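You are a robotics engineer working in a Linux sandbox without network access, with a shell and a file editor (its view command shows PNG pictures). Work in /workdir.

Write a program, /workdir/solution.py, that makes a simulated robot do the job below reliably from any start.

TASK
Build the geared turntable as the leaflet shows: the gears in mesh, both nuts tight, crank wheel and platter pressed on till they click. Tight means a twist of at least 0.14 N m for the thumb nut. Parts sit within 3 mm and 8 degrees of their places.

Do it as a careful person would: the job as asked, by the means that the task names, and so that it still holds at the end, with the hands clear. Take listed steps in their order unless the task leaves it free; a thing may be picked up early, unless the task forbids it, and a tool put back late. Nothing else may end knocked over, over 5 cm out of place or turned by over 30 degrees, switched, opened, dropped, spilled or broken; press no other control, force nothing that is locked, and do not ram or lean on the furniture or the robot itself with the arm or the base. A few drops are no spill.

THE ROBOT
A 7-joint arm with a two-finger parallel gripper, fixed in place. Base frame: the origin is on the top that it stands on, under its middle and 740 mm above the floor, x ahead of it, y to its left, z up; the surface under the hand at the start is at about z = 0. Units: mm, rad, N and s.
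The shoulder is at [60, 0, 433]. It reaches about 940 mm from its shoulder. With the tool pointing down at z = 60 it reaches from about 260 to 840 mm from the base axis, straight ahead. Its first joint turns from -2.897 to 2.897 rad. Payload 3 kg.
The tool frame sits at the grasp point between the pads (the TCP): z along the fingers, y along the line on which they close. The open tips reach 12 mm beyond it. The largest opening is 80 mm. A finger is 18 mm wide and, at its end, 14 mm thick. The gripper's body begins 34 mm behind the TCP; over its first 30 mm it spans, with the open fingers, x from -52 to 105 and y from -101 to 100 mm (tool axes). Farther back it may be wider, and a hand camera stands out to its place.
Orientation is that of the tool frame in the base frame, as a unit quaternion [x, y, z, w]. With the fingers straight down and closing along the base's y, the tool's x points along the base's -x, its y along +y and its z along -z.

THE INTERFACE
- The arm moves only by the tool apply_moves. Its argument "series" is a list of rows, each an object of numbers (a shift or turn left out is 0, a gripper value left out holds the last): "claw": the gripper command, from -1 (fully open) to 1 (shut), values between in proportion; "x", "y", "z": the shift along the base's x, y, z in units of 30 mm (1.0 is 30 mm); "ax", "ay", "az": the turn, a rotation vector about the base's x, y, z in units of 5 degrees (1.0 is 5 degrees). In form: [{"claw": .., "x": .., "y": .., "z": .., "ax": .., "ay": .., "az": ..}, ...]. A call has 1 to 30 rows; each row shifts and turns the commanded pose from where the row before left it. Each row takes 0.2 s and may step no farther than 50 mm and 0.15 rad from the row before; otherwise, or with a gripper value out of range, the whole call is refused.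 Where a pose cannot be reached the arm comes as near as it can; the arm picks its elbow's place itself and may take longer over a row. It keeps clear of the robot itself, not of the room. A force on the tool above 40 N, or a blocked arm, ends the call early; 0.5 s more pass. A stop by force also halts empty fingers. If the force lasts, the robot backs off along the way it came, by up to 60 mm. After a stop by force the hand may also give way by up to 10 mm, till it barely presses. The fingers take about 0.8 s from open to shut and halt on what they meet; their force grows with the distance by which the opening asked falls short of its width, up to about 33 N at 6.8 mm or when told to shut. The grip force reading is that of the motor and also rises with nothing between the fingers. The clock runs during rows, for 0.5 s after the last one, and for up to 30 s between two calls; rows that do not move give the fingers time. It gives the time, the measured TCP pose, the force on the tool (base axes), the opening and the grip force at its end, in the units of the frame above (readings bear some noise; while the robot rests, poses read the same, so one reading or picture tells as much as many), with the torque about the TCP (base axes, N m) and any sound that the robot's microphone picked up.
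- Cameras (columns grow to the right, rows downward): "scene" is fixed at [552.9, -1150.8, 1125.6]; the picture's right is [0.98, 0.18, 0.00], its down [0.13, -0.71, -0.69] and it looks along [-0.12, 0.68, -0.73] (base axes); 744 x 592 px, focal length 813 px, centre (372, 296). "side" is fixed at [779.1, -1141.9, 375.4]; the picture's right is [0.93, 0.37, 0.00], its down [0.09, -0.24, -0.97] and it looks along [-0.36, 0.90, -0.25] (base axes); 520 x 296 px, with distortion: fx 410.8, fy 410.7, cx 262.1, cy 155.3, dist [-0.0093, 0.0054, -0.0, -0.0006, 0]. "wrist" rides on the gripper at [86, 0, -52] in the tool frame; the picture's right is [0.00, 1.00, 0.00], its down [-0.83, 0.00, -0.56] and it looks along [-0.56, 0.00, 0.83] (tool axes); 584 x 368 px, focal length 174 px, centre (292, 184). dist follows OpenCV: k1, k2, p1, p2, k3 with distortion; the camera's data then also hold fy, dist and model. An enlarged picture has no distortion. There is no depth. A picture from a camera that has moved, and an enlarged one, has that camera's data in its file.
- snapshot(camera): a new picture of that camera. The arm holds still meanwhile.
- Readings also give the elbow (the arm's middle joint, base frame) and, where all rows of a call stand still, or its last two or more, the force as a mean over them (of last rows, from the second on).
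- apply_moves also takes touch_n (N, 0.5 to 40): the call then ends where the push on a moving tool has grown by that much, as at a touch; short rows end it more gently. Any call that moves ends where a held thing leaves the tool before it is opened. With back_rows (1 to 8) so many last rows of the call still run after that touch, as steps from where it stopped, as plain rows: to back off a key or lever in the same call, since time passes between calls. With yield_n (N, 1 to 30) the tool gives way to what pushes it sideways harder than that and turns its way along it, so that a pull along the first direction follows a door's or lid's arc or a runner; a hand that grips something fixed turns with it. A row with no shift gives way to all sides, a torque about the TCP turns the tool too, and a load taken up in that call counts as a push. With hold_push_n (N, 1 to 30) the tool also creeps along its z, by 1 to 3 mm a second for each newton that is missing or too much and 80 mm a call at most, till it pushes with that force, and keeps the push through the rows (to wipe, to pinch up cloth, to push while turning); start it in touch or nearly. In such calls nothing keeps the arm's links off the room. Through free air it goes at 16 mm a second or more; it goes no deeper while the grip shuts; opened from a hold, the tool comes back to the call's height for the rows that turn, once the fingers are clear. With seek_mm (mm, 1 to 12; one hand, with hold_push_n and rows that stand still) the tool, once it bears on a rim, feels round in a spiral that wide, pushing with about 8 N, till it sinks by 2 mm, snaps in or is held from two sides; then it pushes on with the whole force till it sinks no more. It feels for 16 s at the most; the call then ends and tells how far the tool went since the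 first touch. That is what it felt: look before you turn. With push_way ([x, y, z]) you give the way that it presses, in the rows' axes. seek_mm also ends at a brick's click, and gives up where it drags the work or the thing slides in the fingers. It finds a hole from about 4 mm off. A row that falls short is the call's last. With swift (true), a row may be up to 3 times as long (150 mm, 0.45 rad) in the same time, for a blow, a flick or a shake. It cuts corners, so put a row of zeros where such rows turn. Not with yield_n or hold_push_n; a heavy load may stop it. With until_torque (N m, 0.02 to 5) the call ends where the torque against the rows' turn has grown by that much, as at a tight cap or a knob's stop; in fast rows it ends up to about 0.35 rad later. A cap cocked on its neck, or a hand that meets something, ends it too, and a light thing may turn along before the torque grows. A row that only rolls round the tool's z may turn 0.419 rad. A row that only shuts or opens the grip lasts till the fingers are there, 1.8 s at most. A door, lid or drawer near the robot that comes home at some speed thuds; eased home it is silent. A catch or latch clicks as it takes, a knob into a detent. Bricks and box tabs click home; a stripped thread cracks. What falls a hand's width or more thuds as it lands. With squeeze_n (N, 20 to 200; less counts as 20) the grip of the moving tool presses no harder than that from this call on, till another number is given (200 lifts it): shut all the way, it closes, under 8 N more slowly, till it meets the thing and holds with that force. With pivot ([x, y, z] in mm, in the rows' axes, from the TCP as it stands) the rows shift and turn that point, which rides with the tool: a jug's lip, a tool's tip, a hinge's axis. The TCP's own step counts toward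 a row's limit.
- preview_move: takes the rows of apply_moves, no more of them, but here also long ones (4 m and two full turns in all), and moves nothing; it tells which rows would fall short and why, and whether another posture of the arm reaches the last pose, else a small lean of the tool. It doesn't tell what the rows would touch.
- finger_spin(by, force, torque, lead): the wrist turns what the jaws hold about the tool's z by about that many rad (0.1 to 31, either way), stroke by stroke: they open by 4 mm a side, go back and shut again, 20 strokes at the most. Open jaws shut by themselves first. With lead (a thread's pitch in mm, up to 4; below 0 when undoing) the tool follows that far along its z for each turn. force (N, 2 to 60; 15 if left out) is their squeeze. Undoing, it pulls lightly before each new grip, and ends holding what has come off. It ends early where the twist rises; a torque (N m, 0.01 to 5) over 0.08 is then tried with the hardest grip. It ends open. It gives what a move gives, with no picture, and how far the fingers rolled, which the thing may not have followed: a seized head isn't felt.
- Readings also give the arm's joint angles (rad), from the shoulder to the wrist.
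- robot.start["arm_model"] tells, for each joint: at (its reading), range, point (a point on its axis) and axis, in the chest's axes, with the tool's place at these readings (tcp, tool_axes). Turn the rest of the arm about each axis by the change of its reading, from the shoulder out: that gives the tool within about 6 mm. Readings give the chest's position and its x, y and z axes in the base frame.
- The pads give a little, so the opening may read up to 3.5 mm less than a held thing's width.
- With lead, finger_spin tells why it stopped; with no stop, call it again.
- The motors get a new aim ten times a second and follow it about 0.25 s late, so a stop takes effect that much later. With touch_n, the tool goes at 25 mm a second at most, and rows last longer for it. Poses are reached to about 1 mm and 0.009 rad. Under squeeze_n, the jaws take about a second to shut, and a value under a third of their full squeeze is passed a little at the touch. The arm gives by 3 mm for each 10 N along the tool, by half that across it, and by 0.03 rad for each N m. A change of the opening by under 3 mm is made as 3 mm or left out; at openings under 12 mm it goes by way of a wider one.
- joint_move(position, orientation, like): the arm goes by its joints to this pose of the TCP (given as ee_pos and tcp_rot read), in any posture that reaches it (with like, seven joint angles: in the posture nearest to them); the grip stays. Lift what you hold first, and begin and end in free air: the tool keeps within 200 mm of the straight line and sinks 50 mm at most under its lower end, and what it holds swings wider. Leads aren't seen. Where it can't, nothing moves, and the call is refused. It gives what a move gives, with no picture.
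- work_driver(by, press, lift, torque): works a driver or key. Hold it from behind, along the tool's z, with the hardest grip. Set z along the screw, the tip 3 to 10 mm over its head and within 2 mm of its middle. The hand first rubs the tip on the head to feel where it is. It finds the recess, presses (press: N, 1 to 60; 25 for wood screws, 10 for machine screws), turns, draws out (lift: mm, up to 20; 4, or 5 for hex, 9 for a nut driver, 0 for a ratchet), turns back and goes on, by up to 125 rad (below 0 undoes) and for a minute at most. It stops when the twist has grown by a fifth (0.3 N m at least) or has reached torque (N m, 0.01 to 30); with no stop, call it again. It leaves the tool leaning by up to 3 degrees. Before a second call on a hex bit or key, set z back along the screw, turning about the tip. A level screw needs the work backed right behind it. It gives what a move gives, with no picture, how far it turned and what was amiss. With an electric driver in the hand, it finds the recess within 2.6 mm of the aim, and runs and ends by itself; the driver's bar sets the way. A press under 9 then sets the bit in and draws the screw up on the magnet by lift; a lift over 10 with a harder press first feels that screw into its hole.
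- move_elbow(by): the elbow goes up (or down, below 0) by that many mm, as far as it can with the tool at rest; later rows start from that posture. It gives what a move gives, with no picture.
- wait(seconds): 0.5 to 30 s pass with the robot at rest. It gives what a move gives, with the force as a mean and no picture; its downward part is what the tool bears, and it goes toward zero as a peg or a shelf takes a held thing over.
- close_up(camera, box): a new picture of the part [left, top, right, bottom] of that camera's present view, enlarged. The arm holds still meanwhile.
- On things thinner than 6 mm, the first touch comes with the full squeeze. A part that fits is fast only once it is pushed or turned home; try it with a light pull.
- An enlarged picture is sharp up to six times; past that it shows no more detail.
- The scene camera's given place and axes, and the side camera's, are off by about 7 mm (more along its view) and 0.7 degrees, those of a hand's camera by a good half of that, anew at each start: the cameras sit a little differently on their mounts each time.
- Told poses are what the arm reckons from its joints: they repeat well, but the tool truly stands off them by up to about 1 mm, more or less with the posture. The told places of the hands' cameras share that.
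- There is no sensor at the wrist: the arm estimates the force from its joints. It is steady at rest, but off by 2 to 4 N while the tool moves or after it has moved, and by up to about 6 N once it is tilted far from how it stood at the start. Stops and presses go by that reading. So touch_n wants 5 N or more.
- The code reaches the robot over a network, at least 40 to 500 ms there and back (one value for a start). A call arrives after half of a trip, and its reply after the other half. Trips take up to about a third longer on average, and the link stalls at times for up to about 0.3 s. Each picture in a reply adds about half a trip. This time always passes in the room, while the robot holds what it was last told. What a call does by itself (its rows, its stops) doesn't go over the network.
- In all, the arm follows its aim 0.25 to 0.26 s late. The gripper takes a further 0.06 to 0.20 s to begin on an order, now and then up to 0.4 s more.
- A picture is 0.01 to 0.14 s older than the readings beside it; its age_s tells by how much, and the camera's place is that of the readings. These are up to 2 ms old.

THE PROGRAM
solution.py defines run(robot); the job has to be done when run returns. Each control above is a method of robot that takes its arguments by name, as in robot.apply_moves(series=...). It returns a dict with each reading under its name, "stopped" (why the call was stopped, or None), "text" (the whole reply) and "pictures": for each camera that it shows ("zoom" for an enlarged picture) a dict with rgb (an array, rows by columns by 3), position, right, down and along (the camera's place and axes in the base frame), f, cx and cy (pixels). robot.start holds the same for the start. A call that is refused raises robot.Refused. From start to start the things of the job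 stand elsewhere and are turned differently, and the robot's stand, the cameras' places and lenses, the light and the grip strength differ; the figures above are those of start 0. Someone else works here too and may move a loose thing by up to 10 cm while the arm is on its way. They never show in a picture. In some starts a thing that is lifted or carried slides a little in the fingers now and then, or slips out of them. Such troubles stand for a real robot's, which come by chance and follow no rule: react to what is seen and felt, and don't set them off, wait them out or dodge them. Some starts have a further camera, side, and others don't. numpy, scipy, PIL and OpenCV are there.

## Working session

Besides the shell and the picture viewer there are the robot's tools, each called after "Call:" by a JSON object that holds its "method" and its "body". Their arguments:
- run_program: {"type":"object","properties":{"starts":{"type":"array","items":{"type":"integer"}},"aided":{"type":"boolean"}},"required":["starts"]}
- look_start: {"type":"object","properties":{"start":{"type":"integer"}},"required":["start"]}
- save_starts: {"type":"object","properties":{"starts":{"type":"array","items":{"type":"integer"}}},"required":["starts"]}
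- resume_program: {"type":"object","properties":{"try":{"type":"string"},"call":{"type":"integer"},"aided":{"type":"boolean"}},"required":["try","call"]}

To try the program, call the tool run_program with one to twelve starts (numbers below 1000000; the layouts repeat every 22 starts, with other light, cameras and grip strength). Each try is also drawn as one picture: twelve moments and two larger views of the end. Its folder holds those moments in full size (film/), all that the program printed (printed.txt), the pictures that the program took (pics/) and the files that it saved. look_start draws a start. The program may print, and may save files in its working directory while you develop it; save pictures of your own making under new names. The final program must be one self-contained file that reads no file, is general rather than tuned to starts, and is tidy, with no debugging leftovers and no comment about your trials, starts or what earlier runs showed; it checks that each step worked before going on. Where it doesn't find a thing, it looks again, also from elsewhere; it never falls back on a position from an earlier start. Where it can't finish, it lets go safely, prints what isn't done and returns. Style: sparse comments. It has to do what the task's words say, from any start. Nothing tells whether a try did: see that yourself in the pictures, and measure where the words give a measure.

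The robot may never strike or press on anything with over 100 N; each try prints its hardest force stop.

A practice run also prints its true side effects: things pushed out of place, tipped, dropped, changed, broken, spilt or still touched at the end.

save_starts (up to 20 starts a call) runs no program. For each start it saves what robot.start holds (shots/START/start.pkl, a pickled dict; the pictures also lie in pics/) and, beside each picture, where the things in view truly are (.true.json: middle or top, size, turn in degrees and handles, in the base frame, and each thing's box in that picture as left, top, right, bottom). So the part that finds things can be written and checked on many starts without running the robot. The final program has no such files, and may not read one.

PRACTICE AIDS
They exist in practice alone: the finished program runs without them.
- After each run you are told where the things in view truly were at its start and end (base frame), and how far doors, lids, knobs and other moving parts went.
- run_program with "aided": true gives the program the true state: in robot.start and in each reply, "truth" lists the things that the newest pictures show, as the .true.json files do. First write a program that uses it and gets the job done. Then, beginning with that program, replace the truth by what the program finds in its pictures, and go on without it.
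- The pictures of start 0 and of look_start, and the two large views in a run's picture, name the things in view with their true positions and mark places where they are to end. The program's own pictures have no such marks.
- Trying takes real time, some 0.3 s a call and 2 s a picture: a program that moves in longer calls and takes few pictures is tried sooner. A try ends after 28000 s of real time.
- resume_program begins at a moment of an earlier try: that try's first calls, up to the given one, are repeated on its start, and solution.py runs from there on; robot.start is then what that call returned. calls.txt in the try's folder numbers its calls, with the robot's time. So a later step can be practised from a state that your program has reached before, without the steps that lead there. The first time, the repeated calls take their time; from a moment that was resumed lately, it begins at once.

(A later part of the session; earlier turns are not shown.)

View /tmp/a.png

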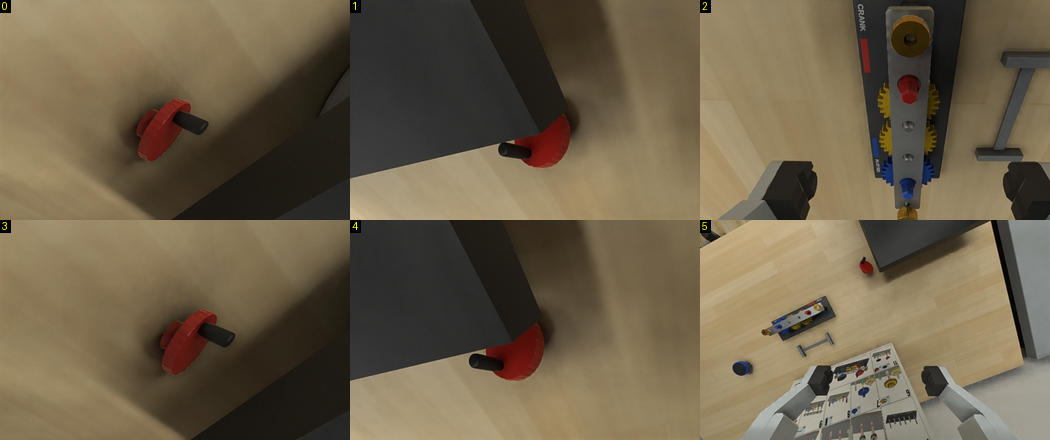

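```bash
cd /workdir && wc -l src/*.py && cat src/ef_fallen.py
```

```text
  258 src/a_core.py
  206 src/b_view.py
  213 src/c_parts.py
  204 src/d_site.py
  158 src/e_plan.py
  319 src/ef_fallen.py
  410 src/f_bench.py
  324 src/g_build.py
   14 src/h_run.py
 2106 total


# ---------------------------------------------------------------- fallen parts

PLATE_BOX = grid_of([-112, 112], [-40, 40], [0, PLATE_TOP])
BOARD = np.array([(x, 0, 0) + h * BOARD_RISE for x in (-BOARD_HALF, BOARD_HALF) for h in (0, 120)])
GOOD_OUTLINE, GOOD_OVERLAP = 0.48, 0.62


def disc(size):
    return cv2.getStructuringElement(cv2.MORPH_ELLIPSE, (size, size))


def cover(view, bodies, margin=0.0):
    """A soft mask of the pixels that these convex bodies cover."""
    image = np.zeros(view.size[::-1], np.uint8)
    for points in bodies:
        if view.camera.local(points)[:, 2].min() > 10:
            rim = cv2.convexHull((16 * view.project(points)).astype(np.int32))
            cv2.fillConvexPoly(image, rim, 255, cv2.LINE_AA, 4)
            if margin:
                cv2.polylines(image, [rim], True, 255, int(2 * margin * view.scale(points[0])) + 1, cv2.LINE_AA, 4)
    return ramp(cv2.GaussianBlur(image / np.float32(255), (0, 0), 0.8), 0.5, 1)


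def grey_mask(view, plate, kind):
    """The black pillars are darker than both plate and table; the other grey parts are paler than the plate."""
    grey, light, wood = colours(view)["neutral"], tints(view)[..., 2], wood_tint(view)[2]
    bare = light[plate * grey > 0.5]
    contrast = light - (np.median(bare) if len(bare) else wood)
    if kind is PILLAR:
        return grey * (plate * ramp(contrast, -0.1, -0.35) + (1 - plate) * ramp(light - wood, -0.3, -0.6))
    pale = ramp(shade(view), 0.1, 0.22) * ramp(light - wood, 0.03, 0.12)
    return plate * grey * ramp(contrast, 0.15, 0.4) + (1 - plate) * np.maximum(grey, pale)


def glitter(view, plate, scale):
    """A bearing on its rim mirrors the table, but shows a brass band between glints."""
    masks, size = colours(view), int(7 * scale) | 1
    glints = ramp(cv2.morphologyEx(tints(view)[..., 2], cv2.MORPH_TOPHAT, disc(size)), 0.15, 0.35)
    on_plate = cv2.erode(plate, disc(size)) * masks["wood"]
    return cv2.morphologyEx(np.max([masks["gold"], glints, on_plate], 0), cv2.MORPH_CLOSE, disc(size))


def traces(view, room, kind):
    """What may be a stray part of that kind in the picture, and how much each pixel can tell."""
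    masks, base = colours(view), room.base
    mask, plate, posts = masks[kind.colour], cover(view, [base.pose(PLATE_BOX)], 1.5), list(base.bodies[:len(POSTS)])
    alike, others = [room.leaflet(BOARD)] if room.leaflet else [], []
    for thing in room.things(base, room.fallen):
        shares_colour = thing.kind.colour == kind.colour or {thing.kind.colour, kind.colour} == {"neutral", "blue"}
        (alike if shares_colour or kind is BEARING else others).extend(thing.bodies)
    if kind.colour == "neutral":
        mask = grey_mask(view, plate, kind)
        alike += posts
    if kind is BEARING:
        mask = np.maximum(mask, glitter(view, plate, view.scale(view.on_plane(view.size / 2, 10))))
    if kind in (CRANK, PLATTER):
        mask = np.maximum(mask, masks["neutral"] * (1 - cover(view, others + posts + [base.pose(PLATE_BOX)], 1.5)))
    printed = np.array([-15, 49 if kind.colour == "neutral" else 15])
    alike += [base.pose(mark + grid_of(np.sign(mark[0]) * printed, [-2.5, 2.5], [0])) for mark in MARKS.values()]
    mask = cv2.morphologyEx(mask, cv2.MORPH_CLOSE, disc(2 * int(view.f / 200) + 3))
    pixels = np.dstack(np.meshgrid(*map(np.arange, view.size)))
    weight = (1 - cover(view, alike, 2)) * np.maximum(mask, 1 - cover(view, others + posts, 1))
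    weight *= in_sight(view, view.on_plane(pixels, 0))
    return mask * weight, weight


def strays(view, room, kind):
    """Places of the patches that no known thing accounts for, each with how far its size is off."""
    found, size = [], int(6 * view.scale(room.base.pose.p)) | 1
    mask = cv2.morphologyEx(traces(view, room, kind)[0], cv2.MORPH_OPEN, disc(size))
    for pixels in blobs(cv2.morphologyEx(mask, cv2.MORPH_CLOSE, disc(5 * size if kind is BRIDGE else size)), 8):
        ray = view.on_plane(pixels.mean(0), np.arange(90.0, 9, -2)[:, None])
        hits = np.flatnonzero(room.distance(ray) < 0)
        ray = ray[:hits[0] + 1] if len(hits) else ray
        place = ray[-5:][0] if len(hits) else ray[-1]
        if ray[0, 2] < 91 and room.in_bounds(ray[-1]):
            share = len(pixels) / max(cover(view, placed(kind, place, np.eye(3)).bodies).sum(), 1)
            if 0.2 < share < 3:
                found.append((abs(np.log(share)), place))
    return found


def crossing(views, masks):
    """The point where the sight lines through the masks' middles meet."""
    lines, sums = 1e-6 * np.eye(3), np.zeros(3)
    for view, mask in zip(views, masks):
        m = cv2.moments(mask)
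        if m["m00"] > 1:
            way = unit(view.on_plane([m["m10"] / m["m00"], m["m01"] / m["m00"]], 0) - view.camera.p)
            across = np.eye(3) - np.outer(way, way)
            lines, sums = lines + across, sums + across @ view.camera.p
    return np.linalg.solve(lines, sums)


def attitudes(kind, step):
    if kind is BRIDGE:
        return [about_z(yaw) @ turn([roll, 0, 0]) for yaw, roll in grid_of(np.arange(0, PI, 5 * DEG), np.arange(6) * PI / 6)]
    return [about_z(heading) @ turn([0, tilt, 0]) @ about_z(spin)
            for tilt in np.arange(0, (PI / 2 if kind.reversible else PI) + 0.01, step)
            for heading in np.linspace(0, 2 * PI, max(1, round(2 * PI / step * np.sin(tilt))), endpoint=False)
            for spin in np.arange(4 if kind is CRANK else 1) * PI / 2]


def placed(kind, middle, R):
    return Thing(kind, Pose(middle - R @ UP * kind.height / 2, R))


def unrest(room, thing):
    """By how many mm the part floats over the things around it, or is sunk into them."""
    points = thing.pose(thing.kind.hull)
    return max(0, abs(min(points[:, 2].min() - room.level, room.distance(points, [room.fallen]).min())) - 1)


def likely_middles(views, masks, weights, room, kind, place):
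    """The free points near that place which lie deepest in the masks of all views."""
    points = place + grid_of(steps(33, 1.5), steps(33, 1.5), steps(42, 1.5))
    gaps = np.minimum(points[:, 2] - room.level, room.distance(points, [room.fallen]))
    points = points[(gaps > 1) & (gaps < kind.radius + kind.height / 2)]
    support = sum(sample(cv2.GaussianBlur(mask + 0.4 * (1 - weight), (0, 0), 3 * view.scale(place)), view.project(points))
                  for view, mask, weight in zip(views, masks, weights))
    return points[np.argsort(-support)[:1200]]


def polished(thing, merit_of):
    """Climbs to the best pose nearby."""
    size, thing.merit = np.ptp(thing.kind.hull, axis=0)[[[1, 2], [0, 2], [0, 1]]].max(1) / 2, merit_of(thing)
    for step in (3, 1.5, 0.7, 0.35):
        for _ in range(5):
            before = thing
            for change in np.vstack([np.eye(6), -np.eye(6)]) * step:
                trial = placed(thing.kind, thing.middle + change[:3], thing.pose.R @ turn(change[3:] / size))
                trial.merit = merit_of(trial)
                thing = trial if trial.merit > thing.merit else thing
            if thing is before:
                break
    return thing


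def by_silhouettes(views, masks, weights, room, kind, centre):
    """Poses whose silhouettes overlap well with the masks."""
    frame = box_around(centre, np.hypot(kind.radius, kind.height / 2) + 12, centre[2] - 25, centre[2] + 25)
    masks = [mask * cover(view, [frame]) for view, mask in zip(views, masks)]
    centre = crossing(views, masks)

    def drawn(thing):
        return [cover(view, thing.bodies) * weight for view, weight in zip(views, weights)]

    def merit_of(thing):
        pairs = list(zip(drawn(thing), masks))
        overlap = sum(np.minimum(*pair).sum() for pair in pairs) / (1 + sum(np.maximum(*pair).sum() for pair in pairs))
        return overlap - 0.012 * unrest(room, thing)

    trials = [placed(kind, 2 * centre - crossing(views, drawn(placed(kind, centre, R))), R) for R in attitudes(kind, PI / 8)]
    return [polished(trial, merit_of) for trial in sorted(trials, key=merit_of)[-6:]]


def filling(views, masks, weights, thing, shifts=np.zeros((1, 3))):
    """For each shift, the share of the part's core that lies in the masks."""
    core = thing.middle + 0.85 * (thing.pose(thing.kind.hull) - thing.middle) + shifts[:, None]
    inside, seen = (sum(sample(image, view.project(core)).mean(1) for view, image in zip(views, images))
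                    for images in (masks, weights))
    return inside / np.maximum(seen, 0.5 * len(views))


def evenly(view, thing, others=()):
    """The visible edge samples, thinned where they crowd in the picture."""
    edges = moved(outline(view, thing, others), thing.pose)
    cells = (view.project(edges[:, :3]) / (2 * view.scale(thing.middle))).round()
    return edges[np.unique(cells, axis=0, return_index=True)[1]]


def by_edges(views, masks, weights, room, kind, middles):
    """Poses whose outlines lie near the pictures' edges."""
    fields, trials, shifts = [ridges(view, 1.4 * view.scale(middles[0])) for view in views], [], middles - middles[0]
    for R in attitudes(kind, PI / 12):
        thing = placed(kind, middles[0], R)
        scores = filling(views, masks, weights, thing, shifts)
        for view, field in zip(views, fields):
            edges = evenly(view, thing)
            if len(edges):
                scores += agreement(view, field, edges, shifts) / len(views)
        trials.append(placed(kind, middles[np.argmax(scores)], R))
        trials[-1].merit = scores.max() - 0.012 * unrest(room, trials[-1])
    return sorted(trials, key=lambda trial: trial.merit)[-6:]


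def sharpened(views, masks, weights, room, thing):
    """Fits the pose to the edges, and judges it by them and by the masks."""
    known, fields, freedom = room.things(room.fallen), [ridges(view, 1.2) for view in views], [2, 2, 2, 0.2, 0.2, 0]

    def on_edges(part, shifts=np.zeros((1, 3))):
        seen = [evenly(view, part, known) for view in views]
        total = sum((len(edges) * agreement(view, field, edges, shifts)
                     for view, field, edges in zip(views, fields, seen) if len(edges)), np.zeros(len(shifts)))
        return total / max(sum(map(len, seen)), 0.6 * sum(len(evenly(view, part)) for view in views), 60)

    if thing.kind is BRIDGE:
        slides, freedom = steps(30, 0.7)[:, None] * thing.pose.R[:, 0], [2, 2, 2, 0.2, 0.03, 0.03]
        thing = refine(views, thing, freedom, thing.pose.R, known, (2.5,))
        thing.pose = thing.pose.shifted(slides[np.argmax(on_edges(thing, slides))])
    fit = refine(views, thing, freedom, thing.pose.R, known, (2.5, 1.5, 0.8, 0.5))
    fit.merit = on_edges(fit)[0] - max(0, 0.6 - filling(views, masks, weights, fit)[0]) - 0.03 * unrest(room, fit)
    return fit


def match_fallen(views, room, kind, place):
    """The part, in any attitude, that rests on something near that place and agrees with the views; or None."""
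    plain = kind.underside is not None
    detail = 2.5 if plain else max(1.0, 36 / np.hypot(kind.radius, kind.height / 2))
    views = [view.shrunk(min(1.0, detail / view.scale(place))) for view in views]
    evidence = (views, *zip(*(traces(view, room, kind) for view in views)), room)
    middles = place[None] if kind is BRIDGE else likely_middles(*evidence, kind, place)
    fits = by_silhouettes(*evidence, kind, middles[:200].mean(0))
    if plain:
        fits += [] if kind is BRIDGE else by_edges(*evidence, kind, middles)
        fits = [sharpened(*evidence, fit) for fit in fits]
    best = max(fits, key=lambda fit: fit.merit)
    return best if best.merit > (GOOD_OUTLINE - 0.1 * (kind is BEARING) if plain else GOOD_OVERLAP) else None


def fallen_holds(thing):
    """Costs, places, tool axes and widths of holds: across the part, best so that one go stands it up, or on its ends."""
    kind = thing.kind
    turns = [(lean, tool_axes(heading, lean)) for lean in steps(PI, 5 * DEG) for heading in np.arange(24) * PI / 12]
    for pose in [thing.pose] + [other_way_up(thing).pose] * kind.reversible:
        for (x, radius, low, high), (lean, R) in itertools.product(kind.solids, turns):
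            if high - low >= 6:
                left = max(0, lean / DEG - 50, -25 - lean / DEG)
                cost = min(22, left / 1.5) + max(0, left - 90) + abs(x) / 5 + 20 / (high - low)
                for extra, z in ((0, max((low + high) / 2, high - 10)), (9, high - 1), (11, low + 1)):
                    yield cost + extra, pose([x, 0, z]), pose.R @ R, 2 * radius
    if kind.radius < 15:
        for heading, side in itertools.product(steps(PI, 10 * DEG), (-1, 1)):
            yield 28, thing.middle, thing.pose.R @ about_z(heading) @ turn([side * PI / 2, 0, 0]), kind.height


def bridge_holds(thing):
    """The same for the bridge, which is held by its edges or by its faces."""
    for x, side, heading, lean in itertools.product(steps(75, 15), range(4), (0, PI), steps(45, 9) * DEG):
        R = thing.pose.R @ turn([side * PI / 2, 0, 0]) @ tool_axes(heading, lean)
        yield abs(x) / 4, thing.pose([x, 0, 3]) + 2 * UP, R, 6 if side % 2 else 26


def rests(held, opening):
    """Costs, tool axes and TCP heights with which the held part can be let go over the table, the most upright first."""
    axis, found = held.pose.R[:, 2], []
    leans = [tool_axes(0, lean * DEG) for lean in range(-50, 76, 5)]
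    cants = [FLIP @ turn([side * 22 * DEG, 0, 0]) for side in (-1, 1)]
    for R in [turn(swing(FLIP @ axis, UP)) @ FLIP] + leans + cants:
        foot, tilt = (held.pose(held.kind.hull) @ R[2]).min(), np.arccos(np.clip(R[2] @ axis, -1, 1)) / DEG
        lowest = min(foot, (finger_points(opening)[:, :3] @ R[2]).min() - 0.5, (BODY[:, :3] @ R[2] - BODY[:, 3]).min() - 4)
        if foot - lowest < (6 if tilt > 70 else 3.5):
            # A wheel that is not brought past its rim falls back on its face.
            found.append((tilt + 4 * max(0, tilt - 78) + 4 * (foot - lowest) + 5 * (1 + R[2, 2]), R, -lowest))
    return sorted(found, key=lambda entry: entry[0])


def held_by(tool, thing):
    """The part in the tool's axes; where both ends are alike, that one counts as the top which is easier to raise."""
    flip = thing.kind.reversible and thing.pose.R[:, 2] @ tool.R @ [0.5, 0, -1] < 0
    return Thing(thing.kind, tool.inverse() @ (other_way_up(thing) if flip else thing).pose)


def fallen_grasps(room, thing):
    def graded(anchor, R, grip, slide, depth, play):
        pose, opening = Pose(anchor - R @ [slide, 0, depth], R), min(80.0, grip.width + play)
        fingers = pose(finger_points(opening)[:, :3])
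        pose = pose.shifted(UP * max(0, (room.floor(fingers) + 1.5 - fingers[:, 2]).max()))
        along, _, deep = pose.local(anchor)
        between_pads = abs(along) < max(7, grip.width / 4) and deep < 10
        if between_pads and thing.distance(pose(finger_points(grip.width + 1)[:, :3])).min() > -0.5:
            result = graded_grasp(room, thing, Grasp(pose, grip, opening, False))
            for cost, _, _ in rests(held_by(pose, thing), opening) if result else []:
                return result[0] - 5 + cost / 5 + max(0, deep - 8), result[1]

    holds = bridge_holds(thing) if thing.kind is BRIDGE else fallen_holds(thing)
    options = [(cost + extra + np.arccos(min(1, -R[2, 2])) / (12 * DEG), anchor, R, Grip(0, width), slide, depth, play)
               for cost, anchor, R, width in holds if -R[2, 2] > np.cos(56 * DEG) and abs(R[2, 1]) < 0.6
               for extra, depth, play in ((0, 3, 14), (2, 8, 14), (5, 3, 7), (7, 8, 7))
               for slide in np.array([0, -1, 1]) * max(4, width / 6)]
    return cheapest_first(options, graded)


@dataclass
class Shove(Grasp):
    shift: np.ndarray


def shoves(room, thing):
    """Straight pushes with shut fingers that bring a hemmed-in part into the open, the most useful first."""
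    hull, fingers, options = thing.pose(thing.kind.hull), finger_points(0)[:, :3], []

    def graded(shift, heading, lean, offset):
        R, way = tool_axes(heading, lean), unit(shift)
        tips = fingers[fingers[:, 2] > 0] @ R.T
        place = thing.middle + way * (((hull - thing.middle) @ way).min() - (tips @ way).max() - 4) + offset * np.cross(UP, way)
        height = max(hull[:, 2].min(), room.floor(place + tips).max()) + 2
        shove = Shove(Pose(at_height(place, height - tips[:, 2].min()), R), Grip(0, 0), 0.0, False, shift + 4 * way)
        path = [shove.pose.shifted(share * shove.shift) for share in np.linspace(0, 1, 12)]
        if height < hull[:, 2].max() - 2.5 and all(map(attainable, path[::11])):
            gap = room.clearance(path[::11], 0, thing)
            if gap > 1.5:
                gap = min(room.clearance(shove.way, 0), room.clearance(path + [backed(path[-1], 40)], 0, thing))
                return (0.2 * max(0, 6 - gap) ** 2, shove) if gap > 1.5 else None

    first = thing.pose.yaw if thing.kind is BRIDGE else room.base.pose.yaw
    least = min(0, room.distance(hull, [thing]).min()) - 1.5
    for angle in first + np.arange(0, 2 * PI - 0.01, PI / 2 if thing.kind is BRIDGE else PI / 12):
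        for length in range(10, 141, 10):
            shift = length * level(angle)
            if room.distance(hull + shift, [thing]).min() < least or not room.in_bounds(thing.middle + 1.5 * shift):
                break
            space = min(60, room.distance((thing.middle + shift)[None], [thing] + room.rest)[0])
            cost = length / 8 + 2 * (60 - space)
            options += [(cost + abs(lean) / 5 + abs(offset), shift, angle + side * PI / 2, lean * DEG, offset)
                        for side, lean, offset in grid_of(range(4), (0, -15, 15, 30), (0, -5, 5, -10, 10)) if length > 10]
    return cheapest_first(options, graded)
```

```bash
cd /workdir && cat src/f_bench.py
```

```text
# ---------------------------------------------------------------- finding and fetching

GOOD_FIT, SURE_FIT = 0.5, 0.62
SURVEY_HEIGHT = 310.0
STANDING = [3, 3, 1.5, 0, 0, 0.1]


class Bench:
    """Moves about over the table, finds the parts and picks them up."""

    def __init__(self, robot):
        self.robot, self.arm, self.room = robot, Arm(robot), Room()
        self.eyes = Eyes(robot, self.arm)
        self.held = self.grasp = self.target = self.workplace = None
        self.searched = []

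    def move(self, goal, **options):
        if not self.arm.line(goal, **options):
            raise Trouble(f"the arm was stopped ({self.arm.stopped})")

    def holding(self):
        return self.held is not None and self.arm.width > self.grasp.grip.width - 6

    def travel(self, goal):
        """Goes to a pose above the things by the lowest way that keeps clear."""
        arm, room, start = self.arm, self.room, self.arm.aim

        def gap(poses):
            return room.clearance(poses, arm.width, held=self.held)

        hang = TIP if not self.held else max(TIP, (start.p - (start @ self.held.pose)(self.held.kind.hull))[:, 2].max())
        enough, best = min(10, gap([start, goal]) - 1), (0, None)
        short = norm(goal.p - start.p) < 30 and norm(turn_of(goal.R @ start.R.T)) < 0.3
        for z, detour in itertools.product((0, 76 + hang, 105 + hang, 200, SURVEY_HEIGHT), (False, True)):
            if (z == 0 and not short) or (detour and not room.base):
                continue
            way = [within_reach(pose.raised_to(max(z, pose.p[2]))) for pose in (start, goal)] + [goal]
            if detour:
                aside = [within_reach(pose.shifted(room.base.pose.R @ [0, -80, 0])) for pose in way[:2]]
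                way[1:1] = aside
            way = [b for a, b in zip([start] + way, way) if norm(a.p - b.p) + norm(a.R - b.R) > 0.01] or [goal]
            least = gap([pose for a, b in zip([start] + way, way) for pose in between(a, b, np.linspace(0, 1, 14))])
            if least > best[0] and (short or arm.reaches(way)):
                best = (least, way)
                if least >= enough:
                    break
        if best[1] is None:
            raise Trouble("there is no clear way")
        for pose in best[1]:
            self.move(pose, rest=2 * (pose is best[1][-1]))

    def right_posture(self):
        """Work close to the robot swings the elbow aside and winds the shoulder up; that is undone high over the table."""
        arm, way = self.arm, outward(self.arm.pose.p)
        aside = np.cross(UP, way) @ (np.array(arm.reply["elbow"]) - SHOULDER)
        if abs(aside) > 70 or abs(arm.reply["joint angles"][2]) > 1:
            high = Pose(at_height(SHOULDER + 450 * way, 400), tool_axes(bearing_of(way) + PI))
            self.move(within_reach(arm.aim.raised_to(high.p[2])))
            self.move(high, rest=2)
            arm.call("joint_move", position=high.p.tolist(), orientation=Rotation.from_matrix(high.R).as_quat().tolist(),
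                     like=[float(bearing_of(way)), -0.25, 0, 2.45, 0, 0.95, 0])
            arm.aim = arm.pose

    def overlook(self, place):
        """Goes to where the hand camera has that place in view from high up."""
        radius = norm((place - SHOULDER)[:2]) + 20
        own = np.clip(radius, 400, 600)
        lean = np.clip(18 - (radius - own) / 6, 0, 25) * DEG
        self.right_posture()
        self.travel(Pose(at_height(SHOULDER + own * outward(place), SURVEY_HEIGHT), tool_axes(azimuth(place) + PI, lean)))

    def home_heading(self):
        base = self.room.base.pose
        return min((base.yaw, base.yaw + PI), key=lambda h: abs(wrist_roll(base.p, h) - 25 * DEG))

    def locate_base(self):
        """Finds the base in a fixed camera or by a sweep of the hand camera, then looks at it from above."""
        if self.room.base:
            guesses = [self.room.base.pose @ flat_pose(x, y, 0, 0) for x, y in ((0, 0), (0, -110), (110, -110), (-110, -110))]
        else:
            self.move(self.arm.pose.raised_to(max(self.arm.pose.p[2], SURVEY_HEIGHT)))
            guesses = [find_base(view) for view in self.eyes.fixed.values()]
        sweep = [SHOULDER + 500 * level(a * DEG) for a in (0, 35, -35, 70, -70)]
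        for place in [guess.p for guess in guesses if guess] + sweep:
            self.overlook(place)
            base = find_base(self.eyes.look(box_around(place, 170, 0, 60))) or find_base(self.eyes.look())
            if base:
                self.room.move_base(base.raised_to(self.room.level))
                return
        raise Trouble("the base is not to be seen")

    def calibrate(self):
        base, home, views = self.room.base.pose, self.home_heading(), []
        for roll, z, lean, back in ((0, 170, 0, 20), (-70, 110, 0, 20), (70, 110, 0, 20), (140, 120, 0, 20),
                                    (0, 115, 20, 40), (0, 110, 0, 110), (0, 110, 0, -50)):
            heading = home + roll * DEG * (1 if wrist_roll(base.p, home) < 45 * DEG else -1)
            pose = Pose(at_height(base.p - back * level(heading), z), tool_axes(heading, lean * DEG))
            if rolls_well(pose):
                self.travel(pose)
                for x in (-55, 55):
                    views.append(self.eyes.look(base([(x + a, y, h) for a in (-48, 48) for y, h in ((-45, 10), (3, 64))])))
        self.eyes.mount, base = calibrate(views, base)
        self.room.move_base(base)
        self.room.level = base.p[2]

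    def measure_site(self):
        self.room.base = self.room.leaflet = None
        self.locate_base()
        base, views = self.room.base.pose, []
        for x in (-260, 260, 0):
            self.overlook(base([x, 0, 0]))
            views.append(self.eyes.look())
        self.room.leaflet = find_leaflet(views, base)
        self.calibrate()

    def survey(self):
        for left in (2, 1, 0):
            try:
                self.measure_site()
                break
            except SETBACKS:
                if not left:
                    raise
        for x in (0, -260, 260):
            self.overlook(self.room.base.pose([x, -20, 0]))
            self.scan()

    def in_play(self, thing):
        """Whether a part can stand on the table at that place."""
        room = self.room
        return room.in_bounds(thing.middle) and room.distance(thing.middle[None], room.loose + room.rest)[0] > 3

    def note(self, thing):
        """Enters a part in the room, in place of whatever was thought to be there."""
        room = self.room
        room.loose = [t for t in room.loose if t.distance(thing.middle) > 3 and thing.distance(t.middle) > 3] + [thing]
        if thing.kind is BRIDGE and thing.pose.p[2] > REST_TOP / 2 and not room.rest:
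            room.rest = rest_under(thing)

    def identify(self, guesses):
        """Enlarges a patch and fits the parts that it may be."""
        first = guesses[0]
        view = self.eyes.look(max(guesses, key=lambda t: t.kind.radius).surround(12))
        nearer = [t for t in sightings(view) if norm(t.middle - first.middle) < 12 + 0.3 * first.kind.radius]
        kinds = {(t.kind, round(t.pose.p[2])): t for t in (nearer or guesses)[::-1]}
        fits = [(match_standing(view, Thing(t.kind, t.pose.shifted(self.room.level * UP))), t.merit) for t in kinds.values()]
        best, _ = max(fits, key=lambda fit: fit[0].merit + 0.2 * fit[1])
        if best.merit > GOOD_FIT:
            self.note(best)

    def scan(self, points=None):
        """Brings what is known of the loose parts up to date with what the hand camera sees."""
        view, room = self.eyes.look(points), self.room
        bare = np.minimum(colours(view)["wood"], 1 - spots(view))
        for thing in list(room.loose):
            core = thing.middle + 0.5 * (thing.pose(thing.kind.hull) - thing.middle)
            if in_sight(view, core).all() and sample(bare, view.project(core)).mean() > 0.75:
                room.loose.remove(thing)

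        def is_at(thing, sighting):
            apart = norm(view.project(thing.middle) - view.project(sighting.middle)) / view.scale(thing.middle)
            return thing.kind.colour == sighting.kind.colour and apart < 5 + 0.05 * thing.kind.radius

        seen = [t for t in sightings(view) if self.in_play(t)]
        while seen:
            same = [t for t in seen if norm(t.middle - seen[0].middle) < 8 + 0.3 * seen[0].kind.radius]
            seen = [t for t in seen if t not in same]
            inside = any(k.kind.radius > 1.5 * same[0].kind.radius and k.distance(same[0].middle) < 10 for k in room.loose)
            if not inside and not any(is_at(k, t) for k in room.loose for t in same):
                self.identify(same)

    def count(self, kind):
        return sum(t.kind is kind for t in self.room.loose)

    def examine(self, kind, place):
        """Fits a part in any attitude to what lies at that place, as seen from three sides."""
        views, size = [], kind.radius + kind.height / 2
        for roll in (0, 70, -70, 140, 35):
            heading = azimuth(place) + PI + roll * DEG
            pose = Pose(at_height(place + (24 - size / 3) * level(heading), 110 + (size + place[2]) / 2), tool_axes(heading))
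            with contextlib.suppress(Trouble):
                self.travel(within_reach(pose))
                views.append(self.eyes.look(box_around(place, size + 35, place[2] - 15, place[2] + 20)))
            if len(views) == 3:
                break
        return match_fallen(views, self.room, kind, place) if len(views) > 1 else None

    def remeasure(self, around):
        """Follows the parts near that place, which a falling thing or the fingers may have nudged."""
        for thing in self.room.loose:
            if thing.distance(at_height(around, 5)) < 60:
                fit = match_standing(self.eyes.look(thing.surround(12)), thing, 10)
                if fit.merit > SURE_FIT and norm(fit.middle - thing.middle) > 2:
                    thing.pose = fit.pose
                    self.room.rest += rest_under(fit) * (thing.kind is BRIDGE and fit.pose.p[2] > REST_TOP / 2)

    def fallen_in_view(self, kind, around):
        """A part of that kind that the hand camera sees out of place; no spot is examined for ever."""
        self.room.fallen = None
        self.remeasure(around)
        views = [self.eyes.look(box_around(around, 150, 0, 40)), self.eyes.look()]
        found = [entry for view in views for entry in strays(view, self.room, kind)]
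        places = [place for _, place in sorted(found, key=lambda entry: entry[0] + norm((entry[1] - around)[:2]) / 150)]
        fresh = (place for place in places if sum(norm((place - other)[:2]) < 12 for other in self.searched) < 3)
        for place in itertools.islice(fresh, 4):
            self.searched.append(place)
            thing = self.examine(kind, place)
            if thing and (thing.pose.tilt > 20 * DEG or norm((thing.pose.p - self.workplace)[:2]) > 5):
                return thing
            self.searched += [place] * 2

    def push_free(self, thing, shove):
        arm = self.arm
        arm.line(arm.aim.shifted(shove.shift), speed=25, rest=1, touch_n=12)
        place = thing.middle + arm.pose.p - shove.pose.p
        self.move(arm.aim.shifted(-3 * unit(shove.shift)), speed=20)
        self.move(backed(arm.aim, STANDOFF), speed=60)
        self.grasp = self.room.fallen = None
        arm.open_to(80)
        return place

    def take_up(self, thing, grasp):
        self.grip(grasp, thing.kind)
        self.held, self.room.fallen = held_by(grasp.pose, thing), None
        self.move(self.arm.aim.shifted(4 * UP), speed=20)
        self.move(grasp.way[0], speed=60, rest=1)
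        return self.set_aside()

    def rescue(self, kind, around):
        """Rests a fallen part as upright as the hand can, till it stands; one that is hemmed in is pushed free first."""
        room, known = self.room, self.count(kind)
        for _ in range(6):
            thing = self.fallen_in_view(kind, around)
            if not thing:
                return
            room.fallen = thing
            choice = itertools.chain(itertools.islice(fallen_grasps(room, thing), 25), shoves(room, thing))
            grasp = self.first_in_reach(choice, kind)
            self.close_in(grasp)
            around = self.push_free(thing, grasp) if isinstance(grasp, Shove) else self.take_up(thing, grasp)
            self.overlook(around)
            self.scan()
            if self.count(kind) > known:
                return

    def find(self, kind):
        """A loose part of that kind; where none is known, the table is searched."""
        base = self.room.base.pose
        places = [base([x, y, 0]) for y in (-20, -200, 160) for x in (0, -300, 300)]
        while not self.count(kind):
            if not places:
                raise Missing(f"no {kind.name} is to be seen")
            place = places.pop(0)
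            self.overlook(place)
            self.scan()
            if not self.count(kind):
                self.rescue(kind, place)
        return min((t for t in self.room.loose if t.kind is kind), key=lambda t: abs(norm((t.pose.p - SHOULDER)[:2]) - 500))

    def can_take(self, grasp):
        way = grasp.way
        return self.arm.reaches([within_reach(way[0].raised_to(max(way[0].p[2], self.arm.aim.p[2]))), way[0], way[3], way[-1]])

    def first_in_reach(self, choice, kind):
        for grasp in filter(self.can_take, itertools.islice(choice, 40)):
            return grasp
        raise Trouble(f"the {kind.name} can't be reached")

    def line_up(self, kind):
        """Brings the open hand over a part of that kind, as seen from there."""
        room = self.room
        for _ in range(6):
            thing = self.target = self.find(kind)
            grasp = self.first_in_reach(grasps(room, thing, self.arm.aim), kind)
            self.travel(grasp.way[0])
            self.arm.open_to(80)
            self.scan(box_around(thing.pose.p, 130, 0, 30))
            view = self.eyes.look(thing.surround(9))
            fit = match_standing(view, thing)
            room.loose = [t for t in room.loose if t is not thing]
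            if fit.merit > GOOD_FIT:
                self.note(fit)
                twist = about_z(wrap(fit.pose.yaw - thing.pose.yaw, grasp.grip.period) if grasp.grip.period else 0)
                grasp.pose = Pose(fit.pose.p + twist @ (grasp.pose.p - thing.pose.p), twist @ grasp.pose.R)
                if room.clearance(grasp.way, grasp.opening, fit) > 0 and self.can_take(grasp):
                    return fit, grasp, view
        raise Trouble(f"the {kind.name} does not stay in view")

    def close_in(self, grasp):
        arm, way = self.arm, grasp.way
        self.travel(way[0])
        arm.open_to(grasp.opening)
        self.grasp = grasp
        self.move(way[1], rest=1)
        arm.settle(way[1], 0.8)
        if not arm.follow(grasp.along(np.r_[np.linspace(0.36, 0.65, 6), np.linspace(0.685, 1, 10)]), 2, touch_n=10):
            raise Trouble("the fingers met something")
        arm.settle(grasp.pose, 0.6)

    def grip(self, grasp, kind):
        self.arm.open_to(0)
        if not -5 < self.arm.width - grasp.grip.width < 2:
            raise Trouble(f"the {kind.name} is not in the fingers")

    def pick(self, kind):
        arm = self.arm
        thing, grasp, above = self.line_up(kind)
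        self.close_in(grasp)
        beside = self.eyes.look(thing.surround(5))
        freedom = np.multiply(STANDING, [1, 1, 1, 1, 1, kind.period > 0])
        fit = refine([above, beside], thing, freedom, reaches=(2, 1.2, 0.7, 0.4))
        if refine([beside], fit, freedom / 20).merit < 0.4:
            if grasp.plain:
                raise Trouble(f"the {kind.name} is no longer there")
            fit = thing
        self.room.loose.remove(thing)
        self.grip(grasp, kind)
        local = arm.pose.inverse() @ fit.pose
        self.held = Thing(kind, local.shifted([0, -local.p[1], 0]))
        self.held = self.seen_in_hand([0.7, 0.7, 0.05, 0.003, 0.003, 0.05])
        if kind is BRIDGE and fit.pose.p[2] > REST_TOP / 2:
            # Closing fingers may draw the rest along with the bridge.
            self.room.rest += rest_under(Thing(kind, arm.pose @ self.held.pose))
        arm.follow(grasp.along([0.965, 0.9, 0.8, 0.65, 0.5, 0.3, 0]), 2)
        self.check_hold()

    def seen_in_hand(self, freedom, search=False):
        tool, kind = self.arm.pose, self.held.kind
        guess = Thing(kind, tool @ self.held.pose)
        freedom = np.multiply(freedom, [1, 1, 1, 1, 1, kind.period > 0])
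        view = self.eyes.look(guess.surround(8))
        fit = refine([view], guess, freedom, tool.R, reaches=(1.5, 0.8, 0.4))
        if search and fit.merit < self.held.merit - 0.12:
            slid = match(view, guess, grid_of(steps(6, 0.6), [0], np.arange(-7, 13, 0.6)),
                         grid_of([0], steps(15 * DEG, 3 * DEG), [0]), freedom, tool.R)
            fit = slid if slid.merit > fit.merit + 0.08 else fit
        return Thing(kind, tool.inverse() @ fit.pose, fit.merit)

    def check_hold(self):
        """Follows a slide in the fingers; one view can't tell small shifts along its line of sight."""
        now = self.seen_in_hand([1.5, 0.7, 1.5, 0.02, 0.05, 0.05], search=True) if self.holding() else None
        if not now or now.merit < 0.45:
            raise Trouble("the part is not where it was gripped")
        slide, sight_line = now.middle - self.held.middle, unit(now.middle - self.eyes.mount.p)
        doubt = np.clip(slide[0] / sight_line[0], -1.3, 1.3) * sight_line
        if norm(slide - doubt) > 0.7 or norm(turn_of(now.pose.R @ self.held.pose.R.T)) > 2 * DEG:
            self.held = Thing(now.kind, now.pose.shifted(-doubt), now.merit)
        if norm(slide - doubt) > 3:
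            self.grasp.plain = False

    def tool_for(self, place, heading, yaw=None, period=None):
        """The tool pose, near that heading, that stands the held part upright at place."""
        R = tool_axes(heading)
        R = turn(swing(R @ self.held.pose.R[:, 2], UP)) @ R
        if yaw is not None:
            R = about_z(wrap(yaw - bearing_of(R @ self.held.pose.R[:, 0]), period)) @ R
        return Pose(place - R @ self.held.pose.p, R)

    def settings(self):
        """Ways to rest the held part on a roomy spot: upright, or else where the next go can lean far enough."""
        arm, room, held, opening = self.arm, self.room, self.held, self.grasp.opening

        def clear(way, **options):
            return attainable(way[-1]) and room.clearance(way, opening, **options) > 1.5

        def graded(place, R, height):
            down = Grasp(Pose(place - at_height(R @ held.pose.p, -height), R), self.grasp.grip, opening, False)
            if clear([down.pose], held=held) and clear(down.way, held=held):
                rested = down.pose @ held.pose
                fall = bearing_of(rested.R[:, 2])
                again = Pose(place + held.kind.height / 2 * level(fall) + 13 * UP, tool_axes(fall, -22 * DEG))
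                return 60 * (rested.tilt > 12 * DEG and not clear([again])), down

        places = room.base.pose(grid_of(steps(300, 20), np.arange(-200, 61, 20), [0]))
        gaps = room.distance(places + 5 * UP) - min(held.kind.radius, 40)
        radii = norm((places - SHOULDER)[:, :2], axis=1)
        costs = norm(places - arm.aim.p, axis=1) / 10 + np.maximum(0, 65 - gaps) + np.maximum(0, abs(radii - 520) - 130)
        heading = split(arm.aim.R)[0] - azimuth(arm.aim.p)
        options = [(4 * unsteady + costs[k] + abs(roll), places[k], about_z(heading + azimuth(places[k]) + roll) @ R, height)
                   for unsteady, R, height in rests(held, opening)
                   for k in np.argsort(costs)[:60] for roll in np.arange(-3, 5) * PI / 4]
        return cheapest_first(options, graded)

    def set_aside(self):
        """Rests the held part on a free spot where it can be taken from straight above, and tells where."""
        arm, held = self.arm, self.held
        down = self.first_in_reach(self.settings(), held.kind)
        self.travel(down.way[0])
        self.move(down.pose.shifted(14 * UP), speed=80, rest=1)
        arm.settle(down.pose.shifted(5 * UP), 0.8)
        arm.line(down.pose.shifted(-2 * UP), speed=5, rest=1, touch_n=7)
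        rested = down.pose @ held.pose
        if rested.tilt < 3 * DEG:
            self.note(Thing(held.kind, flat_pose(*rested.p[:2], self.room.level, rested.yaw), 1.0))
        self.held = self.grasp = None
        arm.open_to(down.opening)
        arm.follow(down.way[-2::-1], 1)
        return rested.p

    def fetch(self, kind):
        """Ends with such a part held squarely, by way of a free spot where it lay awkwardly."""
        self.pick(kind)
        for _ in range(3):
            if self.grasp.plain:
                return
            self.set_aside()
            self.pick(kind)
        raise Trouble(f"the {kind.name} can't be taken squarely")
```

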